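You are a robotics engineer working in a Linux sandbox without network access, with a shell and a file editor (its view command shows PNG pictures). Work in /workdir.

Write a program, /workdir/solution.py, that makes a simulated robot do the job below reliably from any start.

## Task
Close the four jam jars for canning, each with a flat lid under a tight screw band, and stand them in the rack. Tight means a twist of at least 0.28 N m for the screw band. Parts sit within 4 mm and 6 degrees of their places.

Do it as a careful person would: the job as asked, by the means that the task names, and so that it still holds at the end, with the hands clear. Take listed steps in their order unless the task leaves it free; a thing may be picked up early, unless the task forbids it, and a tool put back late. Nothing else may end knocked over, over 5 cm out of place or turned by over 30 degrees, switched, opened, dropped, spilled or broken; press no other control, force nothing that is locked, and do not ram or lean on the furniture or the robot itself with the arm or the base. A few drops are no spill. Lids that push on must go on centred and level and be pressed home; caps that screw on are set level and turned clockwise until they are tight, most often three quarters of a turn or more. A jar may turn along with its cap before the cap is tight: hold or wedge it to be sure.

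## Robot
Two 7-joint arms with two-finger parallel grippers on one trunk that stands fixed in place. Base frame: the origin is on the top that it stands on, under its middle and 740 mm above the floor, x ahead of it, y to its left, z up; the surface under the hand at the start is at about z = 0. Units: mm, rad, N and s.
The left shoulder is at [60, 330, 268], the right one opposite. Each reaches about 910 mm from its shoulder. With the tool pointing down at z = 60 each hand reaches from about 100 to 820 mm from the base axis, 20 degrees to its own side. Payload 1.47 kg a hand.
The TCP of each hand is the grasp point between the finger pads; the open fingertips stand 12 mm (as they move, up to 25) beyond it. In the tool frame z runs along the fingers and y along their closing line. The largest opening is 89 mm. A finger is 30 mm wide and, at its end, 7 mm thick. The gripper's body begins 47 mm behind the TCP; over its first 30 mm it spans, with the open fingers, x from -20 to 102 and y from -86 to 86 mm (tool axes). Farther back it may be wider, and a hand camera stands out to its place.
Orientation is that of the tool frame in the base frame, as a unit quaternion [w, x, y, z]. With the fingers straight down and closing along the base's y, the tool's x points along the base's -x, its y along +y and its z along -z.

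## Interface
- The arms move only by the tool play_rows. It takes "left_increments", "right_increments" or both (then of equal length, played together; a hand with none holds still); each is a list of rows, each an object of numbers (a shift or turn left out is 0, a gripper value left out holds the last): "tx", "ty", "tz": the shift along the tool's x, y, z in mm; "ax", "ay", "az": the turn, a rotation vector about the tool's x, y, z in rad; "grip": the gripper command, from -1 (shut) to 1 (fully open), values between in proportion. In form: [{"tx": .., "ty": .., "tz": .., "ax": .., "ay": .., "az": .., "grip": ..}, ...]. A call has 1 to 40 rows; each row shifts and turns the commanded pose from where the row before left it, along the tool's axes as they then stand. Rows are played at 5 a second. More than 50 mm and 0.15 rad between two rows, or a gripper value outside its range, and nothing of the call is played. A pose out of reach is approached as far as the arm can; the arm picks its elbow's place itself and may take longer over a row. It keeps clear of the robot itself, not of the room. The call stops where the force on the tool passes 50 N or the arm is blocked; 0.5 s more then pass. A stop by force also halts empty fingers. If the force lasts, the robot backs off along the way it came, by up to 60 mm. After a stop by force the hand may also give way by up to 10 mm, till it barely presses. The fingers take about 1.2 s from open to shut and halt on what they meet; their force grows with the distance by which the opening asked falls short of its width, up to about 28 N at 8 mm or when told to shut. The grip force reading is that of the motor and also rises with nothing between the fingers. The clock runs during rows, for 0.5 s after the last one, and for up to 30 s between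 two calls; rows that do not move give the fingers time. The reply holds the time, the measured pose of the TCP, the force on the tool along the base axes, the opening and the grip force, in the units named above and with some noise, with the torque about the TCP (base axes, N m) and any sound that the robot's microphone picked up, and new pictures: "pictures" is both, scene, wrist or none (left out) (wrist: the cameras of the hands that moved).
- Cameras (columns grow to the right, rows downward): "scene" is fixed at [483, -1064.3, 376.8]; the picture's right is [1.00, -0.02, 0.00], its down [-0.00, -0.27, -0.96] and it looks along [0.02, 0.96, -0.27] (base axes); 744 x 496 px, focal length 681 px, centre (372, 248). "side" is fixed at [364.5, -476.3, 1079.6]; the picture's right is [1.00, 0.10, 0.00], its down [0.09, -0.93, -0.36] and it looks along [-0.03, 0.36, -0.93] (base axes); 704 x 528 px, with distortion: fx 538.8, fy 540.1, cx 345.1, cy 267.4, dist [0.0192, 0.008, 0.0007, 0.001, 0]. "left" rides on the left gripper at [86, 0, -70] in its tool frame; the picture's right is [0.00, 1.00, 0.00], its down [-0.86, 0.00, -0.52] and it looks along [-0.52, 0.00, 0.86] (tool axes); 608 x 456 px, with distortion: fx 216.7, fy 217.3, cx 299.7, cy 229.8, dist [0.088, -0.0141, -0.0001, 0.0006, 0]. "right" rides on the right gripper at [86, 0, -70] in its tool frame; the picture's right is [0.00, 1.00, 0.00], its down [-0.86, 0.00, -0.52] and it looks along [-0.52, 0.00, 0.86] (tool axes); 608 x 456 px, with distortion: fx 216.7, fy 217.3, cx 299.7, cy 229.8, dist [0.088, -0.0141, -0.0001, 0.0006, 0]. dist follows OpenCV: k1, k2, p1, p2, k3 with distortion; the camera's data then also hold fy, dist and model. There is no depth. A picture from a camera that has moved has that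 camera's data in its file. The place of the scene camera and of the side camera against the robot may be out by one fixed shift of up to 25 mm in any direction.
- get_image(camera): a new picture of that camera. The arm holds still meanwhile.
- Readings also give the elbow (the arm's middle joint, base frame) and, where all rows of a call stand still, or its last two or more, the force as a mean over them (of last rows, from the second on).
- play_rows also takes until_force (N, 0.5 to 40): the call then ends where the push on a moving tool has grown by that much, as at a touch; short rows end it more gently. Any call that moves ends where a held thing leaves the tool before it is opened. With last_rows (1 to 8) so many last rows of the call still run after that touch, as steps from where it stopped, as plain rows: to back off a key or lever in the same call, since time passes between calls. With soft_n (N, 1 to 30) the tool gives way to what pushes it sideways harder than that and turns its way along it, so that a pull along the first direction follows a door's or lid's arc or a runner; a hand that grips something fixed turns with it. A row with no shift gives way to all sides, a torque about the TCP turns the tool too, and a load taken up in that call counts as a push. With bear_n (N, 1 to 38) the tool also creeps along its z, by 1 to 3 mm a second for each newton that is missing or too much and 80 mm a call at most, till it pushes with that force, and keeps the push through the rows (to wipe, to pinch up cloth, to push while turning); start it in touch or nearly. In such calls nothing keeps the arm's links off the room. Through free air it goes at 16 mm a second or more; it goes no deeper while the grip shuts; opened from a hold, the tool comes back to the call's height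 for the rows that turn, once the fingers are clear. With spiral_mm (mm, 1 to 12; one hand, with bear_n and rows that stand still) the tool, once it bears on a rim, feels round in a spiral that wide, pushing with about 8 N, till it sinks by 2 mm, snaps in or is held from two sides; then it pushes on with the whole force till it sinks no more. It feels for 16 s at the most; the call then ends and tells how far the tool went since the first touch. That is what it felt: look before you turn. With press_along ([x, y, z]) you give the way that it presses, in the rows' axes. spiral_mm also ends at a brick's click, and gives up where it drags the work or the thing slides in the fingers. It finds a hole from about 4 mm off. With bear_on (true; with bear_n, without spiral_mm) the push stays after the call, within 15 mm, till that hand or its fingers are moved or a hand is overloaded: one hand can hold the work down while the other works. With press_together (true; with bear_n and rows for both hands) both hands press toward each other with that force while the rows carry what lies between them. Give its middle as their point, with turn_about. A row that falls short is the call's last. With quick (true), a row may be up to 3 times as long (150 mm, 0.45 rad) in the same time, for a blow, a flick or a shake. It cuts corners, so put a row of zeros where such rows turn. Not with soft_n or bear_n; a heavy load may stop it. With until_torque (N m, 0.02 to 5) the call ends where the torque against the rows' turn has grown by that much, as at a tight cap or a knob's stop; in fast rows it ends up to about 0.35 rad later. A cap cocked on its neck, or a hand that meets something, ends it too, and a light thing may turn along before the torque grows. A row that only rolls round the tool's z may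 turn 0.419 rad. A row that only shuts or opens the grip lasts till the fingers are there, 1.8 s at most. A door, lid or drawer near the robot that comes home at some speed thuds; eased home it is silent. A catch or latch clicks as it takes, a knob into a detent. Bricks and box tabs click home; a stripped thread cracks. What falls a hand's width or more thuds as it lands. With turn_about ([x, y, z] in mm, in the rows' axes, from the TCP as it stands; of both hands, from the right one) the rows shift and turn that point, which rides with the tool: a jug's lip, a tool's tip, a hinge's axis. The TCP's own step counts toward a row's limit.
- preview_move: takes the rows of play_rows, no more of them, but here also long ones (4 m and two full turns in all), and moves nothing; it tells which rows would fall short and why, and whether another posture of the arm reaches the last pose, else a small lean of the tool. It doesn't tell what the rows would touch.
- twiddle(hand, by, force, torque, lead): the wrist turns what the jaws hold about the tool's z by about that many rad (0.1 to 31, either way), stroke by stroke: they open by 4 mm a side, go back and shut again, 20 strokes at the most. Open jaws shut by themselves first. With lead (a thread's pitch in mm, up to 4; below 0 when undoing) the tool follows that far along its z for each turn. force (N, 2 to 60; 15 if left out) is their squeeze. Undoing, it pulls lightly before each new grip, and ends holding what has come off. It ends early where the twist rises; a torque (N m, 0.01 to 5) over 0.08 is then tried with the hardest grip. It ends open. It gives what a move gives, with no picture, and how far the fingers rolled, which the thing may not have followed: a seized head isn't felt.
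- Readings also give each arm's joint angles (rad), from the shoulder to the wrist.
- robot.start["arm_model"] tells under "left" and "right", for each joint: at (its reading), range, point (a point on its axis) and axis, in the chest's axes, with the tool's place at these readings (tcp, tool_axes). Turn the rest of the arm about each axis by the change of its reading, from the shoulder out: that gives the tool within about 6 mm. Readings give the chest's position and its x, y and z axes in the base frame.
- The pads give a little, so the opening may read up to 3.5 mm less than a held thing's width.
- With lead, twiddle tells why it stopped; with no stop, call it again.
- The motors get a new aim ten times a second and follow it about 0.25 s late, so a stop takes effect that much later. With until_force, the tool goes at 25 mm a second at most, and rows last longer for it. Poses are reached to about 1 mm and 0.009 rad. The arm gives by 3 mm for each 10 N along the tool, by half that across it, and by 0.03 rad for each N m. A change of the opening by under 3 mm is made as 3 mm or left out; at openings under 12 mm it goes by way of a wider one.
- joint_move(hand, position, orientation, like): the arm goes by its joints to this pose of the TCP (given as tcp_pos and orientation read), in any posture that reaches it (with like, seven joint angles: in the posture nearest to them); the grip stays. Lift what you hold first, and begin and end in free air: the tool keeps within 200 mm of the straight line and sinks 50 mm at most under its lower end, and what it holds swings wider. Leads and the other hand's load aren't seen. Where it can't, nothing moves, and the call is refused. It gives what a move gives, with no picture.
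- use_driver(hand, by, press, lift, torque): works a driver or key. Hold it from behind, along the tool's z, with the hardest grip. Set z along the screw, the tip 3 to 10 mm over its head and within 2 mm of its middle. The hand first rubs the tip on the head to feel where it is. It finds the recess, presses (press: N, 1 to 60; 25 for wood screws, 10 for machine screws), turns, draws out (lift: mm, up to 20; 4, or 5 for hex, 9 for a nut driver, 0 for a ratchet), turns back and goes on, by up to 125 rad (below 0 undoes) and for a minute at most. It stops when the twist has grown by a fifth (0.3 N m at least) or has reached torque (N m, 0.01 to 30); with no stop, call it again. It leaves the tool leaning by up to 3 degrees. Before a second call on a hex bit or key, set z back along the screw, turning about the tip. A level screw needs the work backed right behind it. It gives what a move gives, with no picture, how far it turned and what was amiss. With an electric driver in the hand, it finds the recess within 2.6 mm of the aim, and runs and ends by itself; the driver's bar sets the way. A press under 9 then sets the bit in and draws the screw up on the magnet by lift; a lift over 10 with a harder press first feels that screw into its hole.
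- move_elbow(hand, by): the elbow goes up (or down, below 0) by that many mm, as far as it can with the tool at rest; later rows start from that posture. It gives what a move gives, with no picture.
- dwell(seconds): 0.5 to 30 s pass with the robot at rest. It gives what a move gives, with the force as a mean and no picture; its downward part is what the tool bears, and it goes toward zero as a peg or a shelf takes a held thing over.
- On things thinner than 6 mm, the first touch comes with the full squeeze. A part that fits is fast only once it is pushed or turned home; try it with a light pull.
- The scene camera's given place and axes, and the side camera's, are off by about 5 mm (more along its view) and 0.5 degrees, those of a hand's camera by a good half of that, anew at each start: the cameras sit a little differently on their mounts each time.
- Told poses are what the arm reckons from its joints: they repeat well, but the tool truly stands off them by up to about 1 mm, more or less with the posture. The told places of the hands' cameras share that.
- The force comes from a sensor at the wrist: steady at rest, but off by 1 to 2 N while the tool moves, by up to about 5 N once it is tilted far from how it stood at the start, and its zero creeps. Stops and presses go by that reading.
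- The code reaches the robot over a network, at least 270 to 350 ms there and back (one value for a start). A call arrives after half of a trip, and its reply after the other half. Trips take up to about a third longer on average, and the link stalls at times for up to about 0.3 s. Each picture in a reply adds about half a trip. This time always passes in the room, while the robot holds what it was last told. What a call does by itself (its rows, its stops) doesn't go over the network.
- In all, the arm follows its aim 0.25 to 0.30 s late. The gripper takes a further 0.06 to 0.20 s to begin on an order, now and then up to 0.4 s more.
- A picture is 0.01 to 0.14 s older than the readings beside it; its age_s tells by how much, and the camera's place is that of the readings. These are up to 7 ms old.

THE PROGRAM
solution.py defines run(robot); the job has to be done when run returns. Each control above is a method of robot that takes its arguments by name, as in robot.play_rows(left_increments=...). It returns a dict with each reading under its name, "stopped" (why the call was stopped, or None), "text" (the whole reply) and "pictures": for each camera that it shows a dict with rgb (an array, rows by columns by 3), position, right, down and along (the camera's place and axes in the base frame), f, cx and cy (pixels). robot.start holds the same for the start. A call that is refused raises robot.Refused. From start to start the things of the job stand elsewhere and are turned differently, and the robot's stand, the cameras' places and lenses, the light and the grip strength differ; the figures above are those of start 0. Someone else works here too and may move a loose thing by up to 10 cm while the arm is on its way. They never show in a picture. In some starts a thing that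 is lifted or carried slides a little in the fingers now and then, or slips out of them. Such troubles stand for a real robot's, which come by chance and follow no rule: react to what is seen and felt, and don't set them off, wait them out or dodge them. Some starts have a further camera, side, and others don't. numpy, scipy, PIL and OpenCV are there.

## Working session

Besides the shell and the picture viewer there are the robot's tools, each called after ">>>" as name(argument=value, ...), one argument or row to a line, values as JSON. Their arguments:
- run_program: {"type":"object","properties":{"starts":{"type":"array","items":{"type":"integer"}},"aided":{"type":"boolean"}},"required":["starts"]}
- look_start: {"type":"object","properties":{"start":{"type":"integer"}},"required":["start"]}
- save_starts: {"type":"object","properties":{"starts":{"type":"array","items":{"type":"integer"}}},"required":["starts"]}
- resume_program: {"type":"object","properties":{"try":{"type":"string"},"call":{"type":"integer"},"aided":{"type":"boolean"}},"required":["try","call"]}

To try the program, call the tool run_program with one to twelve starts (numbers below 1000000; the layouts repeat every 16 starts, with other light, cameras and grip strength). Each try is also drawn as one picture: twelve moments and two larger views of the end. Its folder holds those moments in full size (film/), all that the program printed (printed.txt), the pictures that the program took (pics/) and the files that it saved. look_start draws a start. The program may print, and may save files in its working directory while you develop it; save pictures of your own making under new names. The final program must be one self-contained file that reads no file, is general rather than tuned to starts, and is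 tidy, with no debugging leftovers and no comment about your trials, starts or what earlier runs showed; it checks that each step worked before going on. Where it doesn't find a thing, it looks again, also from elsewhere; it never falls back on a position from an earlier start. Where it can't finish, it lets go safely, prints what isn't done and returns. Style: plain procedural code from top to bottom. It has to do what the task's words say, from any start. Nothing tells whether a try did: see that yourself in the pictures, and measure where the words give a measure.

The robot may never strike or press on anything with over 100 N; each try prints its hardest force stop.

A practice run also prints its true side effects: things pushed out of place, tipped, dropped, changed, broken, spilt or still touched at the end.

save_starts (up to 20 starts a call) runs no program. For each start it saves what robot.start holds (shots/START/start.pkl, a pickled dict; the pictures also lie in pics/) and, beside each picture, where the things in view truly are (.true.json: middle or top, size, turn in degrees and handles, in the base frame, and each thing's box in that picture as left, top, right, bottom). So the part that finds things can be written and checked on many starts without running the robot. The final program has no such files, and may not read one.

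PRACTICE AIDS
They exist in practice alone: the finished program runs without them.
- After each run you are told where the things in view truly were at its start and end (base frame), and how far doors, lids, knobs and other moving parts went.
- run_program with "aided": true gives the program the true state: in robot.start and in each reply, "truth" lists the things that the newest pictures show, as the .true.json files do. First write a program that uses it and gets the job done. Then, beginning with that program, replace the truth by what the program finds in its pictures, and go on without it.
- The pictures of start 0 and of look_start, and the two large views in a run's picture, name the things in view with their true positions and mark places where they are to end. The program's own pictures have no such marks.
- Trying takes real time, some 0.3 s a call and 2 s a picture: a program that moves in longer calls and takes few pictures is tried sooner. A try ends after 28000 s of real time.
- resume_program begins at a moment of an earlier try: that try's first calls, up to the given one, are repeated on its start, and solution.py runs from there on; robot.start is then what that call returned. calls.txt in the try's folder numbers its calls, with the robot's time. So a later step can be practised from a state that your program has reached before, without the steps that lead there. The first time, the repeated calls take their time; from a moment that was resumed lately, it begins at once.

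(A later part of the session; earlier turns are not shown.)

```bash
cd /workdir; cat parts/p40_cam.py parts/p50_rack.py parts/p55_things.py
```

```text
# ---------------------------------------------------------------- pictures

def project(picture, points):
    """Pixel places of points; those that the lens cannot show land far outside."""
    local = (points - picture["position"]) @ picture["axes"]
    depth = np.maximum(local[..., 2], 1e-6)
    x, y = local[..., 0] / depth, local[..., 1] / depth
    square = x * x + y * y
    k1, k2, p1, p2, k3 = picture.get("dist", np.zeros(5))
    gain = 1 + square * (k1 + square * (k2 + square * k3))
    column = picture["cx"] + picture["f"] * (x * gain + 2 * p1 * x * y + p2 * (square + 2 * x * x))
    row = picture["cy"] + picture["fy"] * (y * gain + 2 * p2 * x * y + p1 * (square + 2 * y * y))
    return np.where((square < 3.5)[..., None], np.stack([column, row], -1), -1e4)


def sample(image, pixels):
    """Values of a float image at pixel places; not a number outside it."""
    grid = pixels.reshape(-1, pixels.shape[-2], 2).astype(np.float32)
    values = [cv2.remap(image, part, None, cv2.INTER_LINEAR, borderValue=(np.nan,) * 4)
              for part in np.array_split(grid, len(grid) // 30000 + 1)]
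    return np.concatenate(values).reshape(pixels.shape[:-1] + image.shape[2:])


def ramp(values, zero, one):
    return np.clip((values - zero) / (one - zero), 0, 1)


def cover(mask, picture, points):
    """Clear the mask where the convex body through the points shows in the picture."""
    pixels = project(picture, points).reshape(-1, 2)
    pixels = pixels[pixels[:, 0] > -9e3]
    if len(pixels) > 2:
        cv2.fillConvexPoly(mask, cv2.convexHull(pixels.astype(np.int32)), 0)


def clear_of_robot(picture):
    """Mask of the pixels that show neither the robot nor what it holds."""
    mask = np.ones(picture["rgb"].shape[:2], np.uint8)
    bodies = [(state["post"][:, 1:4], state["post"][:, 4])]
    for hand in HANDS:
        middles, radii, links = balls_now(hand)
        bodies.append((middles[0], radii))
        cover(mask, picture, middles[0, links == 8])
    rays = np.array([ray for ray in itertools.product((-1, 0, 1), repeat=3) if any(ray)], float)
    rays /= length(rays)[:, None]
    for middles, radii in bodies:
        for middle, radius in zip(middles, radii):
            if length(middle - picture["position"]) > radius + 25:
                cover(mask, picture, middle + (1.05 * radius + 3) * rays)
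    return mask


def hues(picture):
    """How much redder, yellower, warmer and lighter than the table's wood each pixel is."""
    r, g, b = np.log(picture["tones"]).transpose(2, 0, 1)
    return r - g, 2 * g - r - b, r - b, g.copy()


def develop(raw, camera):
    """A picture with its colours as ratios to those of the table's wood, and with maps of the things' colours."""
    picture = dict(raw, camera=camera, fy=raw.get("fy", raw["f"]))
    picture["told"] = (np.array(raw["position"]), np.stack([raw["right"], raw["down"], raw["along"]], 1))
    remount(picture, state["mounts"].get(camera, np.zeros(6)))
    picture["clear"] = clear_of_robot(picture)
    logs = np.log(cv2.GaussianBlur(raw["rgb"].astype(np.float32), (0, 0), 0.7) + 6)
    across = np.stack(np.meshgrid(np.arange(50, 750, 10), np.arange(-400, 400, 10), [0]), -1)[:, :, 0]
    table = sample(np.dstack([logs, picture["clear"]]), project(picture, across)).reshape(-1, 4)
    table = table[table[:, 3] == 1, :3]
    if len(table) < 100:
        table = logs[picture["clear"] > 0]
    red, blue = table[:, 0] - table[:, 1], table[:, 2] - table[:, 1]
    brown = (red > 0.14) & (red < 0.65) & (blue < -0.08)
    picture["tones"] = np.exp(logs - np.median(table[brown] if brown.sum() > 30 else table, 0))
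    red, yellow, warm, light = hues(picture)
    picture.update(gold=ramp(yellow, 0.08, 0.18) * ramp(red, 0.02, -0.04), jam=ramp(yellow, -0.12, -0.25),
                   steel=ramp(warm, -0.2, -0.5) * ramp(np.abs(yellow + 0.03), 0.19, 0.1) * ramp(light, -0.7, -0.2))
    return picture


def remount(picture, mount):
    """Correct the camera's told place by a shift and a turn in its own axes."""
    position, axes = picture["told"]
    picture["position"] = position + axes @ mount[:3]
    picture["axes"] = axes @ turn(mount[3:])


def masked(picture, image):
    return np.where(picture["clear"] > 0, image, np.nan).astype(np.float32)


def patch(middle, reach, cell):
    """A level square grid of points."""
    steps = np.arange(-reach, reach + cell / 2, cell)
    return middle + np.stack(np.meshgrid(steps, steps, [0.0]), -1)[:, :, 0]


def ring_mean(values, inner, outer):
    """For each cell of a grid, the mean over a ring round it; not a number where much of the ring is unseen."""
    radii = length(patch(0, int(outer), 1))
    ring = ((radii >= inner) & (radii <= outer)).astype(np.float32)
    total, seen = (cv2.filter2D(layer.astype(np.float32), -1, ring / ring.sum(), borderType=cv2.BORDER_CONSTANT)
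                   for layer in (np.nan_to_num(values), np.isfinite(values)))
    return total / np.where(seen > 0.7, seen, np.nan)


def peaks(scores, least, spacing):
    """Cells of a grid whose score is the best far around, the highest first."""
    scores = np.nan_to_num(scores) + 1e-6 * chance.random(scores.shape)
    cells = np.argwhere((scores > least) & (scores == ndimage.maximum_filter(scores, 2 * int(spacing) + 1)))
    return sorted(map(tuple, cells), key=lambda cell: -scores[cell])


def placed(poses, points):
    """Points of a body set down at each of the poses (x, y, yaw)."""
    x, y, yaw = np.moveaxis(np.asarray(poses, float)[..., None], -2, 0)
    u, v, w = points.T
    return np.stack([x + u * np.cos(yaw) - v * np.sin(yaw), y + u * np.sin(yaw) + v * np.cos(yaw), w + 0 * x], -1)


def climb(score, guess, steps, rounds):
    """Pattern search: the best parameters near a guess and their score."""
    pattern = np.array(list(itertools.product((0, -1, 1), repeat=len(steps)))) * steps
    for _ in range(8 * rounds):
        scores = score(guess + pattern)
        guess = guess + pattern[scores.argmax()]
        if scores.argmax() == 0:
            pattern, rounds = pattern / 2, rounds - 1
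            if rounds == 0:
                break
    return guess, scores.max()


# ---------------------------------------------------------------- the rack

def ring_top(ring):
    return placed(state["rack"], RINGS)[ring] + JAR_TOPS[RACKED] * UP


def drum(thing, margin):
    """Points on a drum round a thing, from its top down to the table."""
    axes = turn(thing["tilt"])
    rim = thing["top"] + (RADIUS[thing["kind"]] + margin) * heading(np.arange(0, 6.2, 0.4)) @ axes.T
    foot = rim - HEIGHT[thing["kind"]] * axes[:, 2]
    return np.vstack([rim, foot, foot * [1, 1, 0]])


def hide_jars(picture):
    """Keep the jars, which may stand in front of the rack's dots, out of the search for these."""
    for jar in lying("jar"):
        cover(picture["clear"], picture, drum(jar, 1.5))


def find_dots(picture, middle, reach):
    """Places, at the height of the rack's plate, of dark dots on steel."""
    grid = patch(at_height(middle, DOTS[0, 2]), reach, 1.0)
    pixels = project(picture, grid)
    light, steel = (sample(masked(picture, image), pixels) for image in (hues(picture)[3], picture["steel"]))
    around = ring_mean(light, 6.5, 9.5)
    dots = []
    for row, column in peaks((around - ring_mean(light, 0, 3.5)) * (ring_mean(steel, 6.5, 9.5) > 0.5), 0.6, 8):
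        window = np.s_[max(row - 7, 0):row + 8, max(column - 7, 0):column + 8]
        dark = np.nan_to_num(ramp(np.exp(light[window] - around[row, column]), 0.65, 0.35))
        if dark.sum() > 15:
            dots.append(np.average(grid[window].reshape(-1, 3), 0, dark.ravel()))
    return np.reshape(dots, (-1, 3))


def fit_rack(picture, middle, reach):
    """The rack's pose in a picture with the pixel places and the numbers of its dots, or None."""
    dots = find_dots(picture, middle, reach)
    poses = []
    for a, b in np.argwhere(np.abs(cdist(dots, dots) - apart(DOTS[0], DOTS[1])) < 3):
        for k in range(4):
            yaw = bearing(dots[b] - dots[a]) - bearing(DOTS[(k + 1) % 4] - DOTS[k])
            poses.append([*(dots[a] - placed([0, 0, yaw], DOTS)[k])[:2], yaw])
    if not poses:
        return None
    poses = np.array(poses)
    poses[:, 2] = middle[2] + wrap(4 * (poses[:, 2] - middle[2])) / 4
    gaps = length(placed(poses, DOTS)[:, :, None] - dots)
    plate = project(picture, placed(poses, patch(PLATE_TOP * UP, 70, 14).reshape(-1, 3)))
    wood = np.nan_to_num(sample(masked(picture, np.hypot(*hues(picture)[:2]) < 0.1), plate)).mean(1)
    best = (ramp(gaps.min(2), 10, 3).sum(1) - 6 * wood - apart(poses, middle) / reach).argmax()
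    numbers = np.flatnonzero(gaps[best].min(1) < 8)
    if len(numbers) < 3 or wood[best] > 0.25:
        return None
    dots = dots[gaps[best, numbers].argmin(1)]
    pose = least_squares(lambda tried: (placed(tried, DOTS[numbers]) - dots).ravel(), poses[best],
                         loss="soft_l1", f_scale=0.4, x_scale=[1, 1, 0.02]).x
    return {"pose": pose, "pixels": project(picture, dots), "numbers": numbers, "picture": picture}


def fit_mount(fits):
    """The correction to a camera's mount with which its views of the rack agree, the rack's pose and the error left."""
    def errors(tried):
        for fit in fits:
            remount(fit["picture"], tried[:6])
        return np.concatenate([*((project(fit["picture"], placed(tried[6:], DOTS[fit["numbers"]])) - fit["pixels"]).ravel()
                                 for fit in fits), 0.2 * tried[:6] / scales[:6]])

    scales = np.array([3, 3, 3, 0.006, 0.006, 0.006, 3, 3, 0.02])
    best = least_squares(errors, [0] * 6 + list(fits[0]["pose"]), loss="soft_l1", f_scale=0.25, x_scale=scales).x
    return best[:6], best[6:], np.percentile(np.abs(errors(best)), 80)


def turn_to_handles(pictures, pose):
    """The rack's pose, a quarter turn on where that puts its wire handles along x."""
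    wires = np.array(list(itertools.product((-113, 113), range(-24, 25, 4), [51.0])))
    poses = np.array([pose, pose + np.pi / 2 * UP])
    return poses[np.argmax(sum(np.nan_to_num(sample(masked(picture, cv2.dilate(picture["steel"], np.ones((5, 5)))),
                                                    project(picture, placed(poses, wires)))).sum(1)
                               for picture in pictures))]


# ---------------------------------------------------------------- jars, lids and bands

def edge_points(picture, rims, top, axes, reach):
    """Rays to the sharpest edges near a thing's expected rims, each with its rim's radius and depth."""
    spokes = heading(np.arange(0, 2 * np.pi, 0.08)) @ axes.T
    facing = (spokes * (picture["position"] - top - rims[0][1] * spokes)).sum(1) > 0
    steps, found = np.arange(-reach, reach + 0.01, 0.1), []
    for mix, radius, near, far in rims:
        depths = np.where(facing, near, far)
        points = top - depths[:, None, None] * axes[:, 2] + (radius + steps)[:, None] * spokes[:, None]
        profiles = sample(picture["tones"], project(picture, points)) @ mix
        falls = np.nan_to_num(-ndimage.gaussian_filter1d(profiles, 5, order=1, mode="nearest"))
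        rays = points[np.arange(len(spokes)), falls.argmax(1)] - picture["position"]
        found.append(np.column_stack([rays, np.full(len(rays), radius), depths])[falls.max(1) > 0.003])
    return np.vstack(found), len(rims) * len(spokes)


def trace(picture, aspect, top, axes=np.eye(3), free=2):
    """Fit a thing's rims to a picture: its top, its axes and the share of the rims that fits.

    The first so many of x, y, z, the tilt about y and the tilt about x are free.
    """
    def errors(change):
        change = np.pad(change, (0, 5 - free))
        normal = (axes @ turn([change[4], change[3], 0]))[:, 2]
        middles = top + axes @ change[:3] - edges[:, 4:] * normal - picture["position"]
        return length(edges[:, :3] * (middles @ normal / (edges[:, :3] @ normal))[:, None] - middles) - edges[:, 3]

    for reach in (5.5, 3.0, 2.0):
        edges, count = edge_points(picture, RIMS[aspect], top, axes, reach)
        if len(edges) < count / 4:
            return top, axes, 0.0
        fit = least_squares(errors, np.zeros(free), loss="cauchy", f_scale=reach / 7, x_scale=[1, 1, 1, 0.03, 0.03][:free])
        change = np.pad(fit.x, (0, 5 - free))
        top, axes = top + axes @ change[:3], axes @ turn([change[4], change[3], 0])
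    return top, axes, (np.abs(fit.fun) < 0.7).sum() / count


def spot(pictures, kind, middle, reach, least, doubt=0.03):
    """Places at the height of middle at which the top of such a thing seems to be, with their scores.

    Steep views count most; where the views add up to less than doubt, the score is lowered.
    """
    cell, (colour, rings) = 3.0 if reach > 300 else 1.5, MARKS[kind]
    grid = patch(middle, reach, cell)
    total, weights = np.zeros((2, *grid.shape[:2]))
    for picture in pictures:
        image, rays = masked(picture, picture[colour]), picture["position"] - grid
        layers = {depth: sample(image, project(picture, grid - depth * UP)) for depth in {ring[1] for ring in rings}}
        scores = sum(share * ring_mean(layers[depth], inner / cell, outer / cell) for share, depth, inner, outer in rings)
        steepness = np.isfinite(scores) * (rays[..., 2] / length(rays)) ** 4
        total, weights = total + steepness * np.nan_to_num(scores), weights + steepness
    scores = total / np.maximum(weights, doubt)
    return [(grid[cell], scores[cell]) for cell in peaks(scores, least, 30 / cell)]



def jar_skin():
    """Points on a closed jar, their normals as long as the area round them, and what the colours count there."""
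    rows = []
    for a, b, votes in OUTLINE:
        ends = np.linspace(a, b, int(length(np.subtract(a, b)) / 6) + 2)
        for (radius, z), (wider, higher) in zip((ends[1:] + ends[:-1]) / 2, np.diff(ends, axis=0)):
            rows += [(*(radius * spoke + z * UP), *(radius * np.pi / 9 * (wider * UP - higher * spoke)), *votes)
                     for spoke in heading(np.arange(18) * np.pi / 9 + z)]
    return np.split(np.array(rows), [3, 6], 1)


def jar_judge(pictures, place, others):
    """A function that tells how well a closed jar near a place fits the pictures, for places of its jam and tilts.

    It counts against a pose where the jar would sink into the table or into one of the other jars.
    """
    def judge(middles, tilts):
        axes = turn(np.atleast_2d(tilts)).transpose(0, 2, 1)
        skin, total = np.atleast_2d(middles)[:, None] + points @ axes, 0
        for picture, colours in zip(pictures, maps):
            rays = picture["position"] - skin
            sizes = (normals @ axes * rays).sum(2).clip(0) / length(rays) ** 3
            total += (sizes * np.nansum(sample(colours, project(picture, skin)) * votes, 2)).sum(1)
        gaps = np.min([skin[..., 2]] + [np.maximum(apart(skin, jar["top"]) - RADIUS["jar"], skin[..., 2] - jar["top"][2])
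                                        for jar in others], (0, 2))
        return total / usual_size + 0.02 * np.minimum(gaps + 2, 0)

    (points, normals, votes), maps = jar_skin(), []
    usual_size = sum((1.4 * RADIUS["jar"] / length(picture["position"] - place)) ** 2 for picture in pictures)
    for picture in pictures:
        seen = picture["clear"].astype(np.float32)
        for jar in others:
            cover(seen, picture, drum(jar, 4))
        maps.append(cv2.blur(np.dstack([seen * picture[colour] for colour in ("jam", "gold", "steel")] + [seen]), (3, 3)))
    return judge


def fit_tilted(pictures, place):
    """The top and the tilt of a closed jar that lies any way with its jam near a place, and how well that fits."""
    judge, on_side = jar_judge(pictures, place, lying("jar")), np.array([1.5, 0, 0])
    middle, _ = climb(lambda middles: judge(middles, on_side) + judge(middles, -on_side), place, [10, 10, 10], 3)
    tilts = patch(np.zeros(3), 2.0, 0.2)
    scores = judge(middle, tilts.reshape(-1, 3)).reshape(tilts.shape[:2])
    guesses = [np.zeros(3)] + [tilts[cell] for cell in peaks(scores, -np.inf, 2)[:5]]
    pose, score = max((climb(lambda poses: judge(poses[:, :3], poses[:, 3:] @ np.eye(2, 3)),
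                             np.append(middle, guess[:2]), [3, 3, 3, 0.1, 0.1], 3) for guess in guesses),
                      key=lambda fit: fit[1])
    tilt = np.append(pose[3:], 0)
    return pose[:3] + JAM_DEPTH * turn(tilt)[:, 2], tilt, score
```

```bash
cd /workdir; cat parts/p58_look.py parts/p59_survey.py
```

```text
# ---------------------------------------------------------------- looking closely

def snap(hand):
    picture = develop(call("get_image", camera=hand)["pictures"][hand], hand)
    if state["leaflet"] is not None:
        hide_leaflet(picture)
    return picture


def face(thing):
    """The kind of part that a thing shows from above."""
    return ("jar", "lid", "band")[min(thing["stage"], BANDED)] if thing["kind"] == "jar" else thing["kind"]


def check_hold(hand, picture):
    """Measure how a held lid or band sits in the fingers. False where it has tilted much in them."""
    hold, place, tool = state["holds"][hand], place_of(hand), axes_of(hand)
    kind, up = face(hold["thing"]), tool @ tool_down(0.0, hold["lean"])[2]
    known, level = place + tool @ hold["offset"], np.stack([np.cross(tool[:, 1], up), tool[:, 1], up], 1)
    aspect = "held lid" if kind == "lid" else kind
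    fits = [trace(picture, aspect, known, level, 4)]
    if fits[0][2] < SURE[kind] + 0.25:
        fits += [trace(picture, aspect, known + level @ [x, 0, z], level @ turn([0, tilt, 0]), 4)
                 for x, z, tilt in itertools.product((-8, 0, 8), (-5, 0), (-0.2, 0, 0.2))]
    top, axes, share = max(fits, key=lambda fit: fit[2])
    if share < SURE[kind] or (top - place) @ tool[:, 2] > tip_length(hold["width"]) + 3:
        return True
    tilt, sunk = np.arcsin(axes[:, 2] @ level[:, 0]) - SEEMING_TILT[kind], (known - top) @ up
    if hold["lean"] > 0.3 or kind == "lid" and abs(tilt) < 0.05 and abs(sunk) < 2.5:
        top, tilt = trace(picture, aspect, top + sunk * up, level)[0], 0.0
    hold.update(offset=(top - place) @ tool, lean=hold["lean"] - tilt)
    return abs(tilt) < 0.1


def follow_things(picture, middle, target):
    """Note which of the things in a picture have been moved. False where one has."""
    calm = True
    for kind, z in {(face(thing), thing["top"][2]) for thing in lying()
                    if thing["stage"] != RACKED and not thing["tilt"].any()}:
        places = [place for place, _ in spot([picture], kind, at_height(middle, z), 240, 0.68)]
        gone = [thing for thing in lying() if (face(thing), thing["top"][2]) == (kind, z)
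                and all(apart(thing["top"], place) > (22 if kind == "jar" else 10) for place in places)]
        for thing in sorted(gone, key=lambda thing: thing is not target):
            strays = [place for place in places if apart(place, thing["top"]) < 125
                      and all(apart(place, other["top"]) > 45 for other in lying() if other is not thing)]
            for top, _, share in (trace(picture, kind, place) for place in strays):
                if share > SURE[kind]:
                    calm &= apart(top, thing["top"]) < 8
                    thing["top"] = top
                    break
    return calm


def move_rack(pose):
    state.update(rack=pose, rack_found=True)
    for jar in racked():
        jar["top"] = ring_top(jar["ring"])


def follow_rack(picture, wanted):
    """Note where the rack stands. False where it has been moved."""
    hide_jars(picture)
    fit = fit_rack(picture, state["rack"], 210)
    shift = fit and apart(placed(fit["pose"], RINGS), placed(state["rack"], RINGS)).max()
    if not fit or len(fit["numbers"]) < (7 if not wanted else 3 if shift < 8 else 4):
        if wanted:
            state["rack_found"] = False
            raise Trouble("the rack is not where it was")
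        return True
    if wanted or shift > 8:
        move_rack(fit["pose"])
    return shift < 8


def pinpoint(picture, thing):
    """Measure from close by where a thing lies and which way up. False where it is well off the place known so far."""
    kind, known = face(thing), thing["top"]
    marks = [place for z in {known[2], *levels(thing)}
             for place, _ in spot([picture], kind, at_height(known, z), 60, 0.55) if apart(place, known) < 28]
    aspects = [kind] if thing["kind"] == "jar" else [kind, "upturned " + kind]
    top, _, share, aspect = max(((*trace(picture, aspect, guess), aspect) for aspect in aspects for guess in [known] + marks),
                                key=lambda fit: fit[2])
    if kind != "jar":
        other, _, other_share = trace(picture, aspect, top, free=5)
        if other_share > max(share + 0.2, 0.7):
            top, share = at_height(other, max(other[2], HEIGHT[kind])), other_share
    if share < SURE[kind] - 0.15 * any(apart(place, top) < 5 for place in marks):
        thing["found"] = False
        raise Trouble(f"the {thing['kind']} is not where it was")
    thing.update(top=top, upturned=aspect != kind)
    return length(top - known) < 8


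def pinpoint_tilted(picture, jar):
    """See from close by that a tilted jar still lies where it was found, and correct its place."""
    middle = jar["top"] - JAM_DEPTH * turn(jar["tilt"])[:, 2]
    judge = jar_judge([picture], middle, [other for other in lying("jar") if other is not jar])
    shift, score = climb(lambda shifts: judge(middle + shifts @ np.eye(2, 3), jar["tilt"]), np.zeros(2), [3, 3], 3)
    if score < SURE["tilted jar"] / 2 or length(shift) > 10:
        jar["found"] = False
        raise Trouble("the jar is not where it was")
    jar["top"] = jar["top"] + np.append(shift, 0) / 2


def look(hand, target):
    """Take a picture, and measure the hand's load and the target in it. False where anything has moved much."""
    picture, hold = snap(hand), state["holds"][hand]
    calm = not hold or hold["by"] == "jar" or hold["thing"]["upturned"] or check_hold(hand, picture)
    calm &= follow_things(picture, place_of(hand), target)
    if isinstance(target, dict) and target["tilt"].any():
        pinpoint_tilted(picture, target)
    elif isinstance(target, dict):
        calm &= pinpoint(picture, target)
    return follow_rack(picture, target == "rack") and calm


# ---------------------------------------------------------------- looking around

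def handiest(place):
    return sorted(HANDS, key=lambda hand: abs(apart(place, state["arms"][hand]["shoulder"]) - 450))


def toward(hand, place, z):
    """The point at a height that lies as nearly above a place as the hand gets with ease."""
    shoulder = state["arms"][hand]["shoulder"]
    reach = np.clip(apart(place, shoulder), 320, 740 - 0.85 * z)
    return at_height(shoulder + reach * heading(bearing(place - shoulder)), z)


def look_around(hand, place, rolls):
    """Pictures from a place, with the camera turned from outward by each of the rolls that it can reach."""
    rest(OTHER[hand])
    hold, pictures = state["holds"][hand], []
    for roll in sorted(rolls, reverse=bool(joints(hand)[6] * MIRROR[hand] < 0)):
        yaws = bearing(place - state["arms"][hand]["shoulder"]) + roll + np.array([0, 0.4, -0.4])
        axes = np.array([tool_down(yaw, hold["lean"] if hold else 0.0, yaw) for yaw in yaws])
        ways = ways_through(hand, [(np.tile(place, (3, 1)), axes, opening_of(hand), hold)], balls_now(OTHER[hand]))
        ways = sorted((way for way in ways if way["room"] > 8), key=lambda way: way["cost"] + 5 * (way["choice"] > 0))
        if ways and travel(hand, ways[0]["postures"][0]):
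            pictures.append(snap(hand))
    return pictures


def learn_room():
    """Find the leaflet and the wall, with the hands only raised and turned on the spot. Gives the pictures."""
    first = [develop(raw, camera) for camera, raw in state["robot"].start["pictures"].items() if camera != "side"]
    pictures = []
    for hand in HANDS:
        call("move_elbow", hand=hand, by=300)
        rise(hand, 360, 40)
    for hand in HANDS:
        for roll in sorted((-2.1, 0.0, 2.1), reverse=bool(joints(hand)[6] > 0)):
            postures = np.linspace(joints(hand), [*joints(hand)[:6], roll], 12)
            if ball_gap(*arm_balls(hand, postures, opening_of(hand))[:2], *balls_now(OTHER[hand])[:2]).min() > 2 * ARM_GAP:
                screw(hand, MIRROR[hand] * (roll - postures[0, 6]), 0.0, 0.3, np.zeros(3))
                pictures.append(snap(hand))
    state["leaflet"] = find_leaflet(first + pictures)
    for picture in first + pictures:
        hide_leaflet(picture)
    state["wall"] = find_wall(first + pictures, state["leaflet"])
    state["rests"] = {hand: find_rest(hand) for hand in HANDS}
    return pictures


def find_rack(pictures):
    """Note the rack's pose from the picture that shows most of its dots, where one shows enough."""
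    for picture in pictures:
        if "rack" not in picture:
            picture["rack"] = (fit_rack(picture, at_height(picture["position"], 0), 450) if state["rack"] is None
                               else fit_rack(picture, state["rack"], 260))
    fits = sorted((picture["rack"] for picture in pictures if picture["rack"]), key=lambda fit: -len(fit["numbers"]))
    if fits and len(fits[0]["numbers"]) >= max(9 - 2 * len(racked()), 4):
        move_rack(fits[0]["pose"] if racked() else turn_to_handles(pictures, fits[0]["pose"]))


def calibrate(hand):
    """Measure how a hand's camera sits on its mount, from views of the rack from all sides. Gives the pictures."""
    for z in (150, 220, 320):
        pictures = look_around(hand, toward(hand, state["rack"], z), (-2.35, -0.8, 0.8, 2.35))
        fits = [fit for fit in (fit_rack(picture, state["rack"], 210) for picture in pictures)
                if fit and len(fit["numbers"]) >= 7]
        if len(fits) >= 3:
            mount, pose, error = fit_mount(fits)
            if error < 0.6 and length(mount[:3]) < 15:
                state["mounts"][hand] = mount
                move_rack(turn_to_handles(pictures, pose))
                return pictures
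    raise Trouble(f"the {hand} camera's views of the rack do not agree")


def levels(thing):
    """The heights at which a thing's top may be found; the last one is that on the bare table."""
    if thing["kind"] == "jar":
        return (JAR_TOPS[thing["stage"]],)
    return (LID_ON_STAND, HEIGHT["lid"]) if thing["kind"] == "lid" else (HEIGHT["band"],)


def wipe(pictures, things):
    """Take the colours of things out of the pictures, so that they cannot pass for other things."""
    for picture, thing in itertools.product(pictures, things):
        for kind in MARKS if thing["kind"] == "jar" else [thing["kind"]]:
            cover(picture[MARKS[kind][0]], picture, drum(thing, 4))


def find_tilted(pictures, jar):
    """Note the pose of a closed jar where the pictures show it anywhere but upright on the table."""
    for place, _ in spot(pictures, "tilted jar", at_height(WORK_MIDDLE, RING_TOP), WORK_REACH, 0.6, 0.3)[:3]:
        views = [picture for picture in sorted(pictures, key=lambda picture: length(picture["position"] - place))
                 if sample(masked(picture, picture["jam"]), project(picture, place[None]))[0] > 0.5]
        if len(views) > 1 and not jar["found"]:
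            top, tilt, score = fit_tilted(views[:6], place)
            if score > SURE["tilted jar"] and (length(tilt) > SLIGHT or top[2] > BAND_ON_JAR):
                jar.update(top=top, tilt=tilt * (length(tilt) > SLIGHT), found=True)
                wipe(pictures, [jar])


def take_stock(pictures):
    """Give the missing things the places at which the pictures show their like, the plainest first."""
    (normal, distance), least = state["wall"], 0.62 - 0.05 * min(state["searches"], SEARCHES)
    for picture in pictures:
        remount(picture, state["mounts"][picture["camera"]])
    wipe(pictures, lying())
    for thing in missing():
        if thing["stage"] >= BANDED:
            find_tilted(pictures, thing)
    sightings = [(score, kind, top) for kind, z in {(face(thing), z) for thing in missing() for z in levels(thing)}
                 for top, score in spot(pictures, kind, at_height(WORK_MIDDLE, z), WORK_REACH, least, 0.3)
                 if top @ normal < distance]
    for _, kind, top in sorted(sightings, key=lambda sighting: -sighting[0]):
        alike = [thing for thing in missing() if face(thing) == kind and top[2] in levels(thing)]
        if (alike and all(apart(top, thing["top"]) > 35 for thing in lying())
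                and any(apart(place, top) < 10 for place, _ in spot(pictures, kind, top, 54, least - 0.07, 0.3))):
            thing = min(alike, key=lambda thing: apart(thing["top"], top))
            thing.update(top=top, tilt=np.zeros(3), found=True)
            wipe(pictures, [thing])
            if top[2] == LID_ON_STAND:
                state["stands"].append((at_height(top, LID_ON_STAND - HEIGHT["lid"]), 28))
            else:
                state["footprints"].append(top)


def survey(pictures):
    """Look from one place after another, first near what has got lost, till the rack and all the things are found."""
    lost = [thing["top"] for thing in missing() if thing["top"].any()]
    if state["rack"] is not None and not state["rack_found"]:
        lost.insert(0, state["rack"])
    lookouts = [(hand, toward(hand, place, 250)) for place in lost for hand in handiest(place)]
    if state["searches"] < SEARCHES:
        lookouts += [(hand, np.array([x, -MIRROR[hand] * y, 330.0 - 40 * state["searches"]]))
                     for x, y in LOOKOUTS for hand in HANDS]
    for hand, place in lookouts:
        if (missing() or not state["rack_found"]) and not state["holds"][OTHER[hand]]:
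            pictures = pictures[-18:] + look_around(hand, place, (-2.2, 0.0, 2.2))
            if not state["rack_found"]:
                find_rack(pictures)
            if state["rack"] is not None:
                for camera in HANDS:
                    pictures += [] if camera in state["mounts"] else calibrate(camera)
                take_stock(pictures)
    state["searches"] = state["searches"] + 1 if missing() or not state["rack_found"] else 0
    if state["rack"] is None:
        raise Trouble("the rack is not to be seen")


def search_again():
    """Have the table searched once more. A jar that does not show as it should may have lost its topmost part."""
    for jar in missing():
        if jar["stage"] in (LIDDED, BANDED):
            jar["stage"] -= 1
            state["things"].append(new_thing(NEXT_PART[jar["stage"]], jar["top"], False))
    survey([])


def check_rack():
    """Take a last look at the jars in the rack."""
    unseen = racked()
    for hand in handiest(state["rack"]):
        if unseen:
            pictures = look_around(hand, toward(hand, state["rack"], 240), (0.0, 2.4))
            sightings = spot(pictures, "band", at_height(state["rack"], JAR_TOPS[RACKED]), 150, 0.6)
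            unseen = [jar for jar in unseen if all(apart(top, jar["top"]) > 8 for top, _ in sightings)]
    for jar in unseen:
        jar.update(stage=TIGHTENED, found=False)
    if unseen:
        raise Trouble("not all jars are seen in their rings")
```

```bash
cd /workdir; cat parts/p60_handle.py
```

```text
# ---------------------------------------------------------------- taking and putting

def new_hold(thing, lean):
    """How a thing sits in fingers that lean over it: offset is the middle of its top in tool axes.

    A closed jar is held by its band, unless it has fallen: then it is held by the glass below the band.
    """
    ahead, _, up = tool_down(0.0, lean)
    kind = "band" if thing["stage"] >= BANDED and not fallen(thing) else thing["kind"]
    tip = tip_length(2 * RADIUS[kind])
    overlap = tip - DEPTH[kind] - {"jar": 27, "lid": 0, "band": 15}[kind] * abs(np.sin(lean))
    offset = tip * UP + overlap * up - 10 * np.sin(lean) * ahead
    if fallen(thing):
        offset = (tip - 7.5) * UP + (HEIGHT["band"] + 17 / abs(np.sin(lean))) * up
    return {"thing": thing, "by": kind, "lean": lean, "offset": offset, "fails": 0}


def ways_to(hand, purpose, hold, top):
    """Ways to take, put or screw on a thing so that its top is at a place.

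    Each begins with a look. The fingers close along a level line; after a miss they come from another side.
    """
    yaws, tilt = bearing(top - state["arms"][hand]["shoulder"]) + np.linspace(-2.9, 2.9, 25), hold["thing"]["tilt"]
    if tilt.any():
        yaws = bearing(tilt) + np.add.outer([-np.pi / 2, np.pi / 2], np.linspace(-0.4, 0.4, 7)).ravel()
    axes = turn(tilt) @ np.array([tool_down(yaw, hold["lean"], yaw) for yaw in yaws])
    low = top - axes @ hold["offset"]
    kind, is_jar = hold["by"], hold["thing"]["kind"] == "jar"
    high = low * [1, 1, 0] + HOVER[hold["thing"]["kind"]] * UP
    wide, narrow = OPEN[kind], 2 * RADIUS[kind]
    stages = [(high, axes, wide, hold), ((high + 2 * low) / 3, axes, wide, None), (low, axes, wide, None)]
    if purpose != "take":
        stages.insert(0, (high - (80 if is_jar else 50) * heading(yaws), axes, narrow, hold))
    if purpose == "screw":
        axes = np.array([tool_down(yaw) for yaw in yaws])
        stages += [(low - 4 * UP, axes @ turn(angle * UP), narrow, None) for angle in np.linspace(0, STROKE, 13)[1:]]
        stages.append((low * [1, 1, 0] + HOVER["jar"] * UP, stages[-1][1], narrow, None))
    ways = ways_through(hand, stages, resting(OTHER[hand]), top)
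    if (not ways or ways[0]["room"] < 12) and top[0] < 200:
        ways += ways_through(hand, stages, resting(OTHER[hand]), top, UNUSUAL)
    tries = hold["thing"]["tries"]
    return sorted(ways, key=lambda way: way["cost"] + 10 * (tries > 1) * np.cos(2 * yaws[way["choice"]] + 2.4 * tries))


def good_way(hand, purpose, hold, top):
    ways = ways_to(hand, purpose, hold, top)
    return bool(ways) and ways[0]["room"] > 4


def best_lean(hand, thing):
    """The lean with which a hand best takes a thing and how awkward that is, or None. Failures bring up others."""
    options, rank = [], 0 if thing["upturned"] else thing["tries"] // 2
    leans = FALLEN_LEANS if fallen(thing) else LEANS
    for lean in leans:
        ways, strain = ways_to(hand, "take", new_hold(thing, lean), thing["top"]), 2 * abs(abs(lean) - leans[0])
        if ways and ways[0]["room"] > 3:
            options.append((lean, (ways[0]["cost"] - 25).clip(0) / 15 + strain))
            if len(options) > rank and options[-1][1] < strain + 0.4:
                break
    options.sort(key=lambda option: option[1])
    return options[rank % min(len(options), 3)] if options else None


def can_screw(hand, place):
    return good_way(hand, "screw", new_hold(new_thing("band", place), 0.0), at_height(place, BAND_ON_JAR))


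def rows_in_reach(hand, postures):
    """Whether the robot itself sees a way through these postures' poses from where the hand is."""
    places, axes, _ = forward(hand, postures)
    rows = [rows_along(axes[k], places[k + 1] - places[k], turn_vector(axes[k].T @ axes[k + 1]), 1, np.zeros(3))[0]
            for k in range(len(places) - 1)]
    return "fall short" not in call("preview_move", **{hand + "_increments": rows})["text"]


def enter(hand, ways):
    """Go to the beginning of the best of the ways that the robot accepts. False where there is none."""
    failed = []
    for way in ways:
        if len(failed) < 5 and all(length(way["postures"][0] - posture) > 0.5 for posture in failed):
            if travel(hand, way["postures"][0]) and rows_in_reach(hand, way["postures"]):
                return True
            failed.append(way["postures"][0])
    return False


def approach(hand, purpose, hold, target, top_of):
    """Go and look at a target till the plan fits what is seen. Gives where the held thing's top belongs."""
    rest(OTHER[hand])
    for _ in range(4):
        if not enter(hand, ways_to(hand, purpose, hold, top_of())):
            raise Trouble(f"the {hand} hand cannot get at the place")
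        if look(hand, target):
            return top_of()
    raise Trouble("things keep moving")


def weight(hand):
    return -call("dwell", seconds=0.5)[hand + "_mean force"][2]


def lifts_jar(hand):
    """Raise the hand a little and tell by the weight whether a jar comes along."""
    glide(hand, place_of(hand) + 8 * UP, step=3)
    return weight(hand) - state["holds"][hand]["tare"] > JAR_WEIGHT / 2


def take(hand, thing, lean):
    """Pick a thing up."""
    hold = new_hold(thing, lean)
    kind, may_come_off = hold["by"], thing["stage"] == BANDED and not thing["tilt"].any()
    thing["tries"] += 1
    if abs(opening_of(hand) - OPEN[kind]) > 3:
        grip(hand, OPEN[kind])
    low = approach(hand, "take", hold, thing, lambda: thing["top"]) - state["aims"][hand][1] @ hold["offset"]
    low[2] = max(low[2], tip_length(2 * RADIUS[kind]) * np.cos(lean) + 15 * abs(np.sin(lean)) - 0.2)
    if may_come_off:
        hold["tare"] = weight(hand)
    if not (slide(hand, low + 35 * UP, until_force=6) and slide(hand, low, step=4, until_force=6)):
        if place_of(hand)[2] > low[2] + 2.5:
            raise Trouble(f"the fingers met something above the {thing['kind']}")
        glide(hand, place_of(hand) + 0.7 * UP)
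    hold["width"] = grip(hand, SHUT[kind])
    if not gripping(hand, kind):
        raise Trouble(f"the fingers missed the {thing['kind']}")
    hold["offset"] = (thing["top"] - place_of(hand)) @ axes_of(hand) * [1, 0, 1]
    state["holds"][hand] = hold
    thing.update(tries=0, tilt=np.zeros(3))
    if may_come_off:
        lift_by_band(hand, thing)
    else:
        rise(hand, HOVER[thing["kind"]])


def level_load(hand, top):
    """Bring the held thing level above a place. Gives the tool's place with the thing's top right there."""
    hold, yaw = state["holds"][hand], bearing(state["aims"][hand][1][:, 0])
    axes = tool_down(yaw, hold["lean"], yaw)
    low = top - axes @ hold["offset"]
    glide(hand, at_height(low, place_of(hand)[2]), axes, step=15)
    return low


def lower(hand, top):
    """Let the held thing down at its place till it touches. Gives how much too high it then stands."""
    hold, low = state["holds"][hand], level_load(hand, top)
    axes = state["aims"][hand][1]
    foot = hold["offset"] - HEIGHT[hold["thing"]["kind"]] * axes[2]
    if slide(hand, low + 9 * UP, step=5, until_force=4):
        drift = (place_of(hand) - low + (axes_of(hand) - axes) @ foot) * [1, 1, 0]
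        if slide(hand, low - drift - 9 * UP, step=1.4, until_force=3.5):
            raise Trouble(f"there is nothing under the {hold['thing']['kind']}")
    return place_of(hand)[2] - low[2]


def touch_down(hand, way):
    """Let the held thing sink straight down, by no more than a given way, till it rests on something."""
    if slide(hand, place_of(hand) - way * UP, step=1.5, until_force=3.5):
        raise Trouble("there is nothing to set the load on")


def resting_side(hand, unloaded):
    """The side on which the held thing rests on something, from the torque under a light push."""
    glide(hand, place_of(hand) - 0.8 * UP)
    side = np.cross(UP, np.subtract(state["reading"][hand + "_torque"], unloaded))
    return side / max(length(side), 0.04)


def let_go(hand):
    """Open the fingers and lift them clear."""
    hold = state["holds"][hand]
    hold["thing"]["top"] = place_of(hand) + axes_of(hand) @ hold["offset"]
    state["holds"][hand] = None
    grip(hand, OPEN[hold["by"]])
    rise(hand, max(HOVER["lid"], hold["thing"]["top"][2] + 75))


def grip_anew(hand, hold, back=0.0):
    """Let go of a band that is borne from below, roll back, and take it again squarely."""
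    place, axes = state["aims"][hand]
    top = place + axes @ (hold["offset"] * [1, 0, 1])
    state["holds"][hand] = None
    grip(hand, OPEN["band"])
    glide(hand, top + DEPTH["band"] * UP, tool_down(bearing(axes[:, 0])))
    if back:
        screw(hand, -back, 0.0, 0.3, np.zeros(3))
    hold.update(lean=0.0, offset=DEPTH["band"] * UP, width=grip(hand, SHUT["band"]))
    state["holds"][hand] = hold
    if not gripping(hand, "band"):
        raise Trouble("the fingers missed the band")


def square_up(hand):
    """Take a band that is borne from below anew if it has shifted in the fingers."""
    hold = state["holds"][hand]
    if abs(hold["lean"]) > 0.025 or length((hold["offset"] - DEPTH["band"] * UP)[::2]) > 2.5:
        grip_anew(hand, hold)


def seat(hand, target, top_of, purpose, leeway):
    """Lower the held thing into its place, looking and aiming anew where it catches. False where it stays out.

    A band that seems to stand too high but lifts its jar has found the thread after all.
    """
    hold, shift = state["holds"][hand], np.zeros(3)
    for _ in range(4):
        top = approach(hand, purpose, hold, target, top_of)
        hold["tare"], unloaded = weight(hand), state["reading"][hand + "_torque"]
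        if abs(lower(hand, top + shift)) < leeway:
            return True
        shift = 0.7 * shift + NUDGE[hold["thing"]["kind"]] * resting_side(hand, unloaded)
        if lifts_jar(hand):
            touch_down(hand, 20)
            hold["offset"][2] = place_of(hand)[2] - top[2]
            return True
        rise(hand, HOVER[hold["thing"]["kind"]])
    return False


def free_spots():
    """Roomy places on the table, which reaches at least as far as what stands on it; the handiest first."""
    shoulders = [state["arms"][hand]["shoulder"] for hand in HANDS]
    feet = np.vstack([shoulders, placed(state["leaflet"], SHEET[:2]), state["footprints"]])
    spots = np.array(list(itertools.product(range(0, 800, 15), range(-600, 601, 15), [0.0])))
    spots = spots[Delaunay(feet[:, :2]).find_simplex(spots[:, :2]) >= 0]
    gaps = np.minimum(clutter_gap(spots), length(spots) - 130)
    reaches = np.array([apart(spots, shoulder) for shoulder in shoulders])
    merits = (np.minimum(gaps, 80) + 0.3 * np.minimum(clutter_gap(spots + 170 * UP), 130)
              - 0.5 * (reaches - 620).clip(0).sum(0) - (300 - reaches).clip(0).sum(0))
    chosen = []
    for k in np.argsort(-merits):
        if gaps[k] > 45 and len(chosen) < 8 and all(apart(spots[k], spot) > 55 for spot in chosen):
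            chosen.append(spots[k])
    return chosen


def set_aside(hand):
    """Put the held thing down where, if possible, both hands can work on it."""
    hold = state["holds"][hand]
    thing = hold["thing"]
    height = JAR_TOPS[thing["stage"]] if thing["kind"] == "jar" else HEIGHT[thing["kind"]]
    best, most = None, -1
    for spot in free_spots():
        top = at_height(spot, height)
        if most < 3 and good_way(hand, "put", hold, top):
            later = new_hold(thing, 0.0)
            able = [can_screw(h, top) if later["by"] == "jar" else good_way(h, "take", later, top)
                    for h in (hand, OTHER[hand])]
            if able[0] + 2 * able[1] > most:
                best, most = top, able[0] + 2 * able[1]
    if best is None:
        raise Trouble(f"there is no room to put the {thing['kind']} down")
    approach(hand, "put", hold, None, lambda: best)
    if clutter_gap(at_height(best, 0)) < 38 or lower(hand, best) > 10:
        state["stands"].append((at_height(best, HEIGHT["band"]), 20))
        raise Trouble(f"the place for the {thing['kind']} is not free")
    let_go(hand)
    thing.update(top=at_height(thing["top"], height), shifts=thing["shifts"] + 1)


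def handovers(hand):
    """Ways for a hand to hold its part out sideways, each with ways for the other hand to come at it head-on."""
    taker, hold = OTHER[hand], state["holds"][hand]
    kind = hold["thing"]["kind"]
    middles = np.array(list(itertools.product(range(260, 561, 75), range(-225, 226, 75), (280.0, 380.0))))
    costs = apart(middles, np.array([400, 0, 0])) - 3 * np.minimum(clutter_gap(middles), 200)
    for middle, skew in itertools.product(middles[np.argsort(costs)[:30]], (0.0, 0.5, -0.5)):
        side = MIRROR[hand] * np.pi / 2 + skew
        along, axes = heading(side), tool_down(side, np.pi / 2 + hold["lean"], side)[None]
        giving = ways_through(hand, [(middle - axes @ hold["offset"] - back * along, axes, OPEN[kind], hold)
                                     for back in (0, 70)], resting(taker))
        if giving and giving[0]["room"] > 8:
            axes = np.array([tool_down(side, np.pi / 2, side + np.pi) @ turn(roll * UP) for roll in (-np.pi / 2, np.pi / 2)])
            balls, radii, links = arm_balls(hand, giving[0]["postures"][0], OPEN[kind])
            taking = ways_through(taker, [(middle - back * axes[:, :, 2], axes, OPEN[kind], None) for back in (110, 20)],
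                                  (balls[:, links < 7], radii[links < 7]))
            if taking and taking[0]["room"] > 8:
                yield giving[:1], taking[:2]


def turn_over(hand):
    """Pass a part that lay upside down to the other hand, which takes it from the far side."""
    taker, hold = OTHER[hand], state["holds"][hand]
    kind, new = hold["thing"]["kind"], new_hold(hold["thing"], 0.0)
    grip(taker, OPEN[kind])
    for giving, taking in itertools.islice(handovers(hand), 5):
        rest(taker)
        if enter(hand, giving) and enter(taker, taking):
            break
    else:
        raise Trouble("the hands cannot meet")
    outside, axes = state["aims"][taker]
    top = place_of(hand) + axes_of(hand) @ hold["offset"] - HEIGHT[kind] * axes[:, 2]
    if slide(taker, top - axes @ new["offset"], step=5, until_force=6):
        new["width"] = grip(taker, SHUT[kind])
    if not gripping(taker, kind):
        grip(taker, OPEN[kind])
        glide(taker, outside, axes, step=15)
        raise Trouble(f"the {taker} hand missed the {kind}")
    state["holds"].update({hand: None, taker: new})
    hold["thing"]["upturned"] = False
    grip(hand, OPEN[kind])
    glide(hand, place_of(hand) + 70 * axes[:, 2], step=15)
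```

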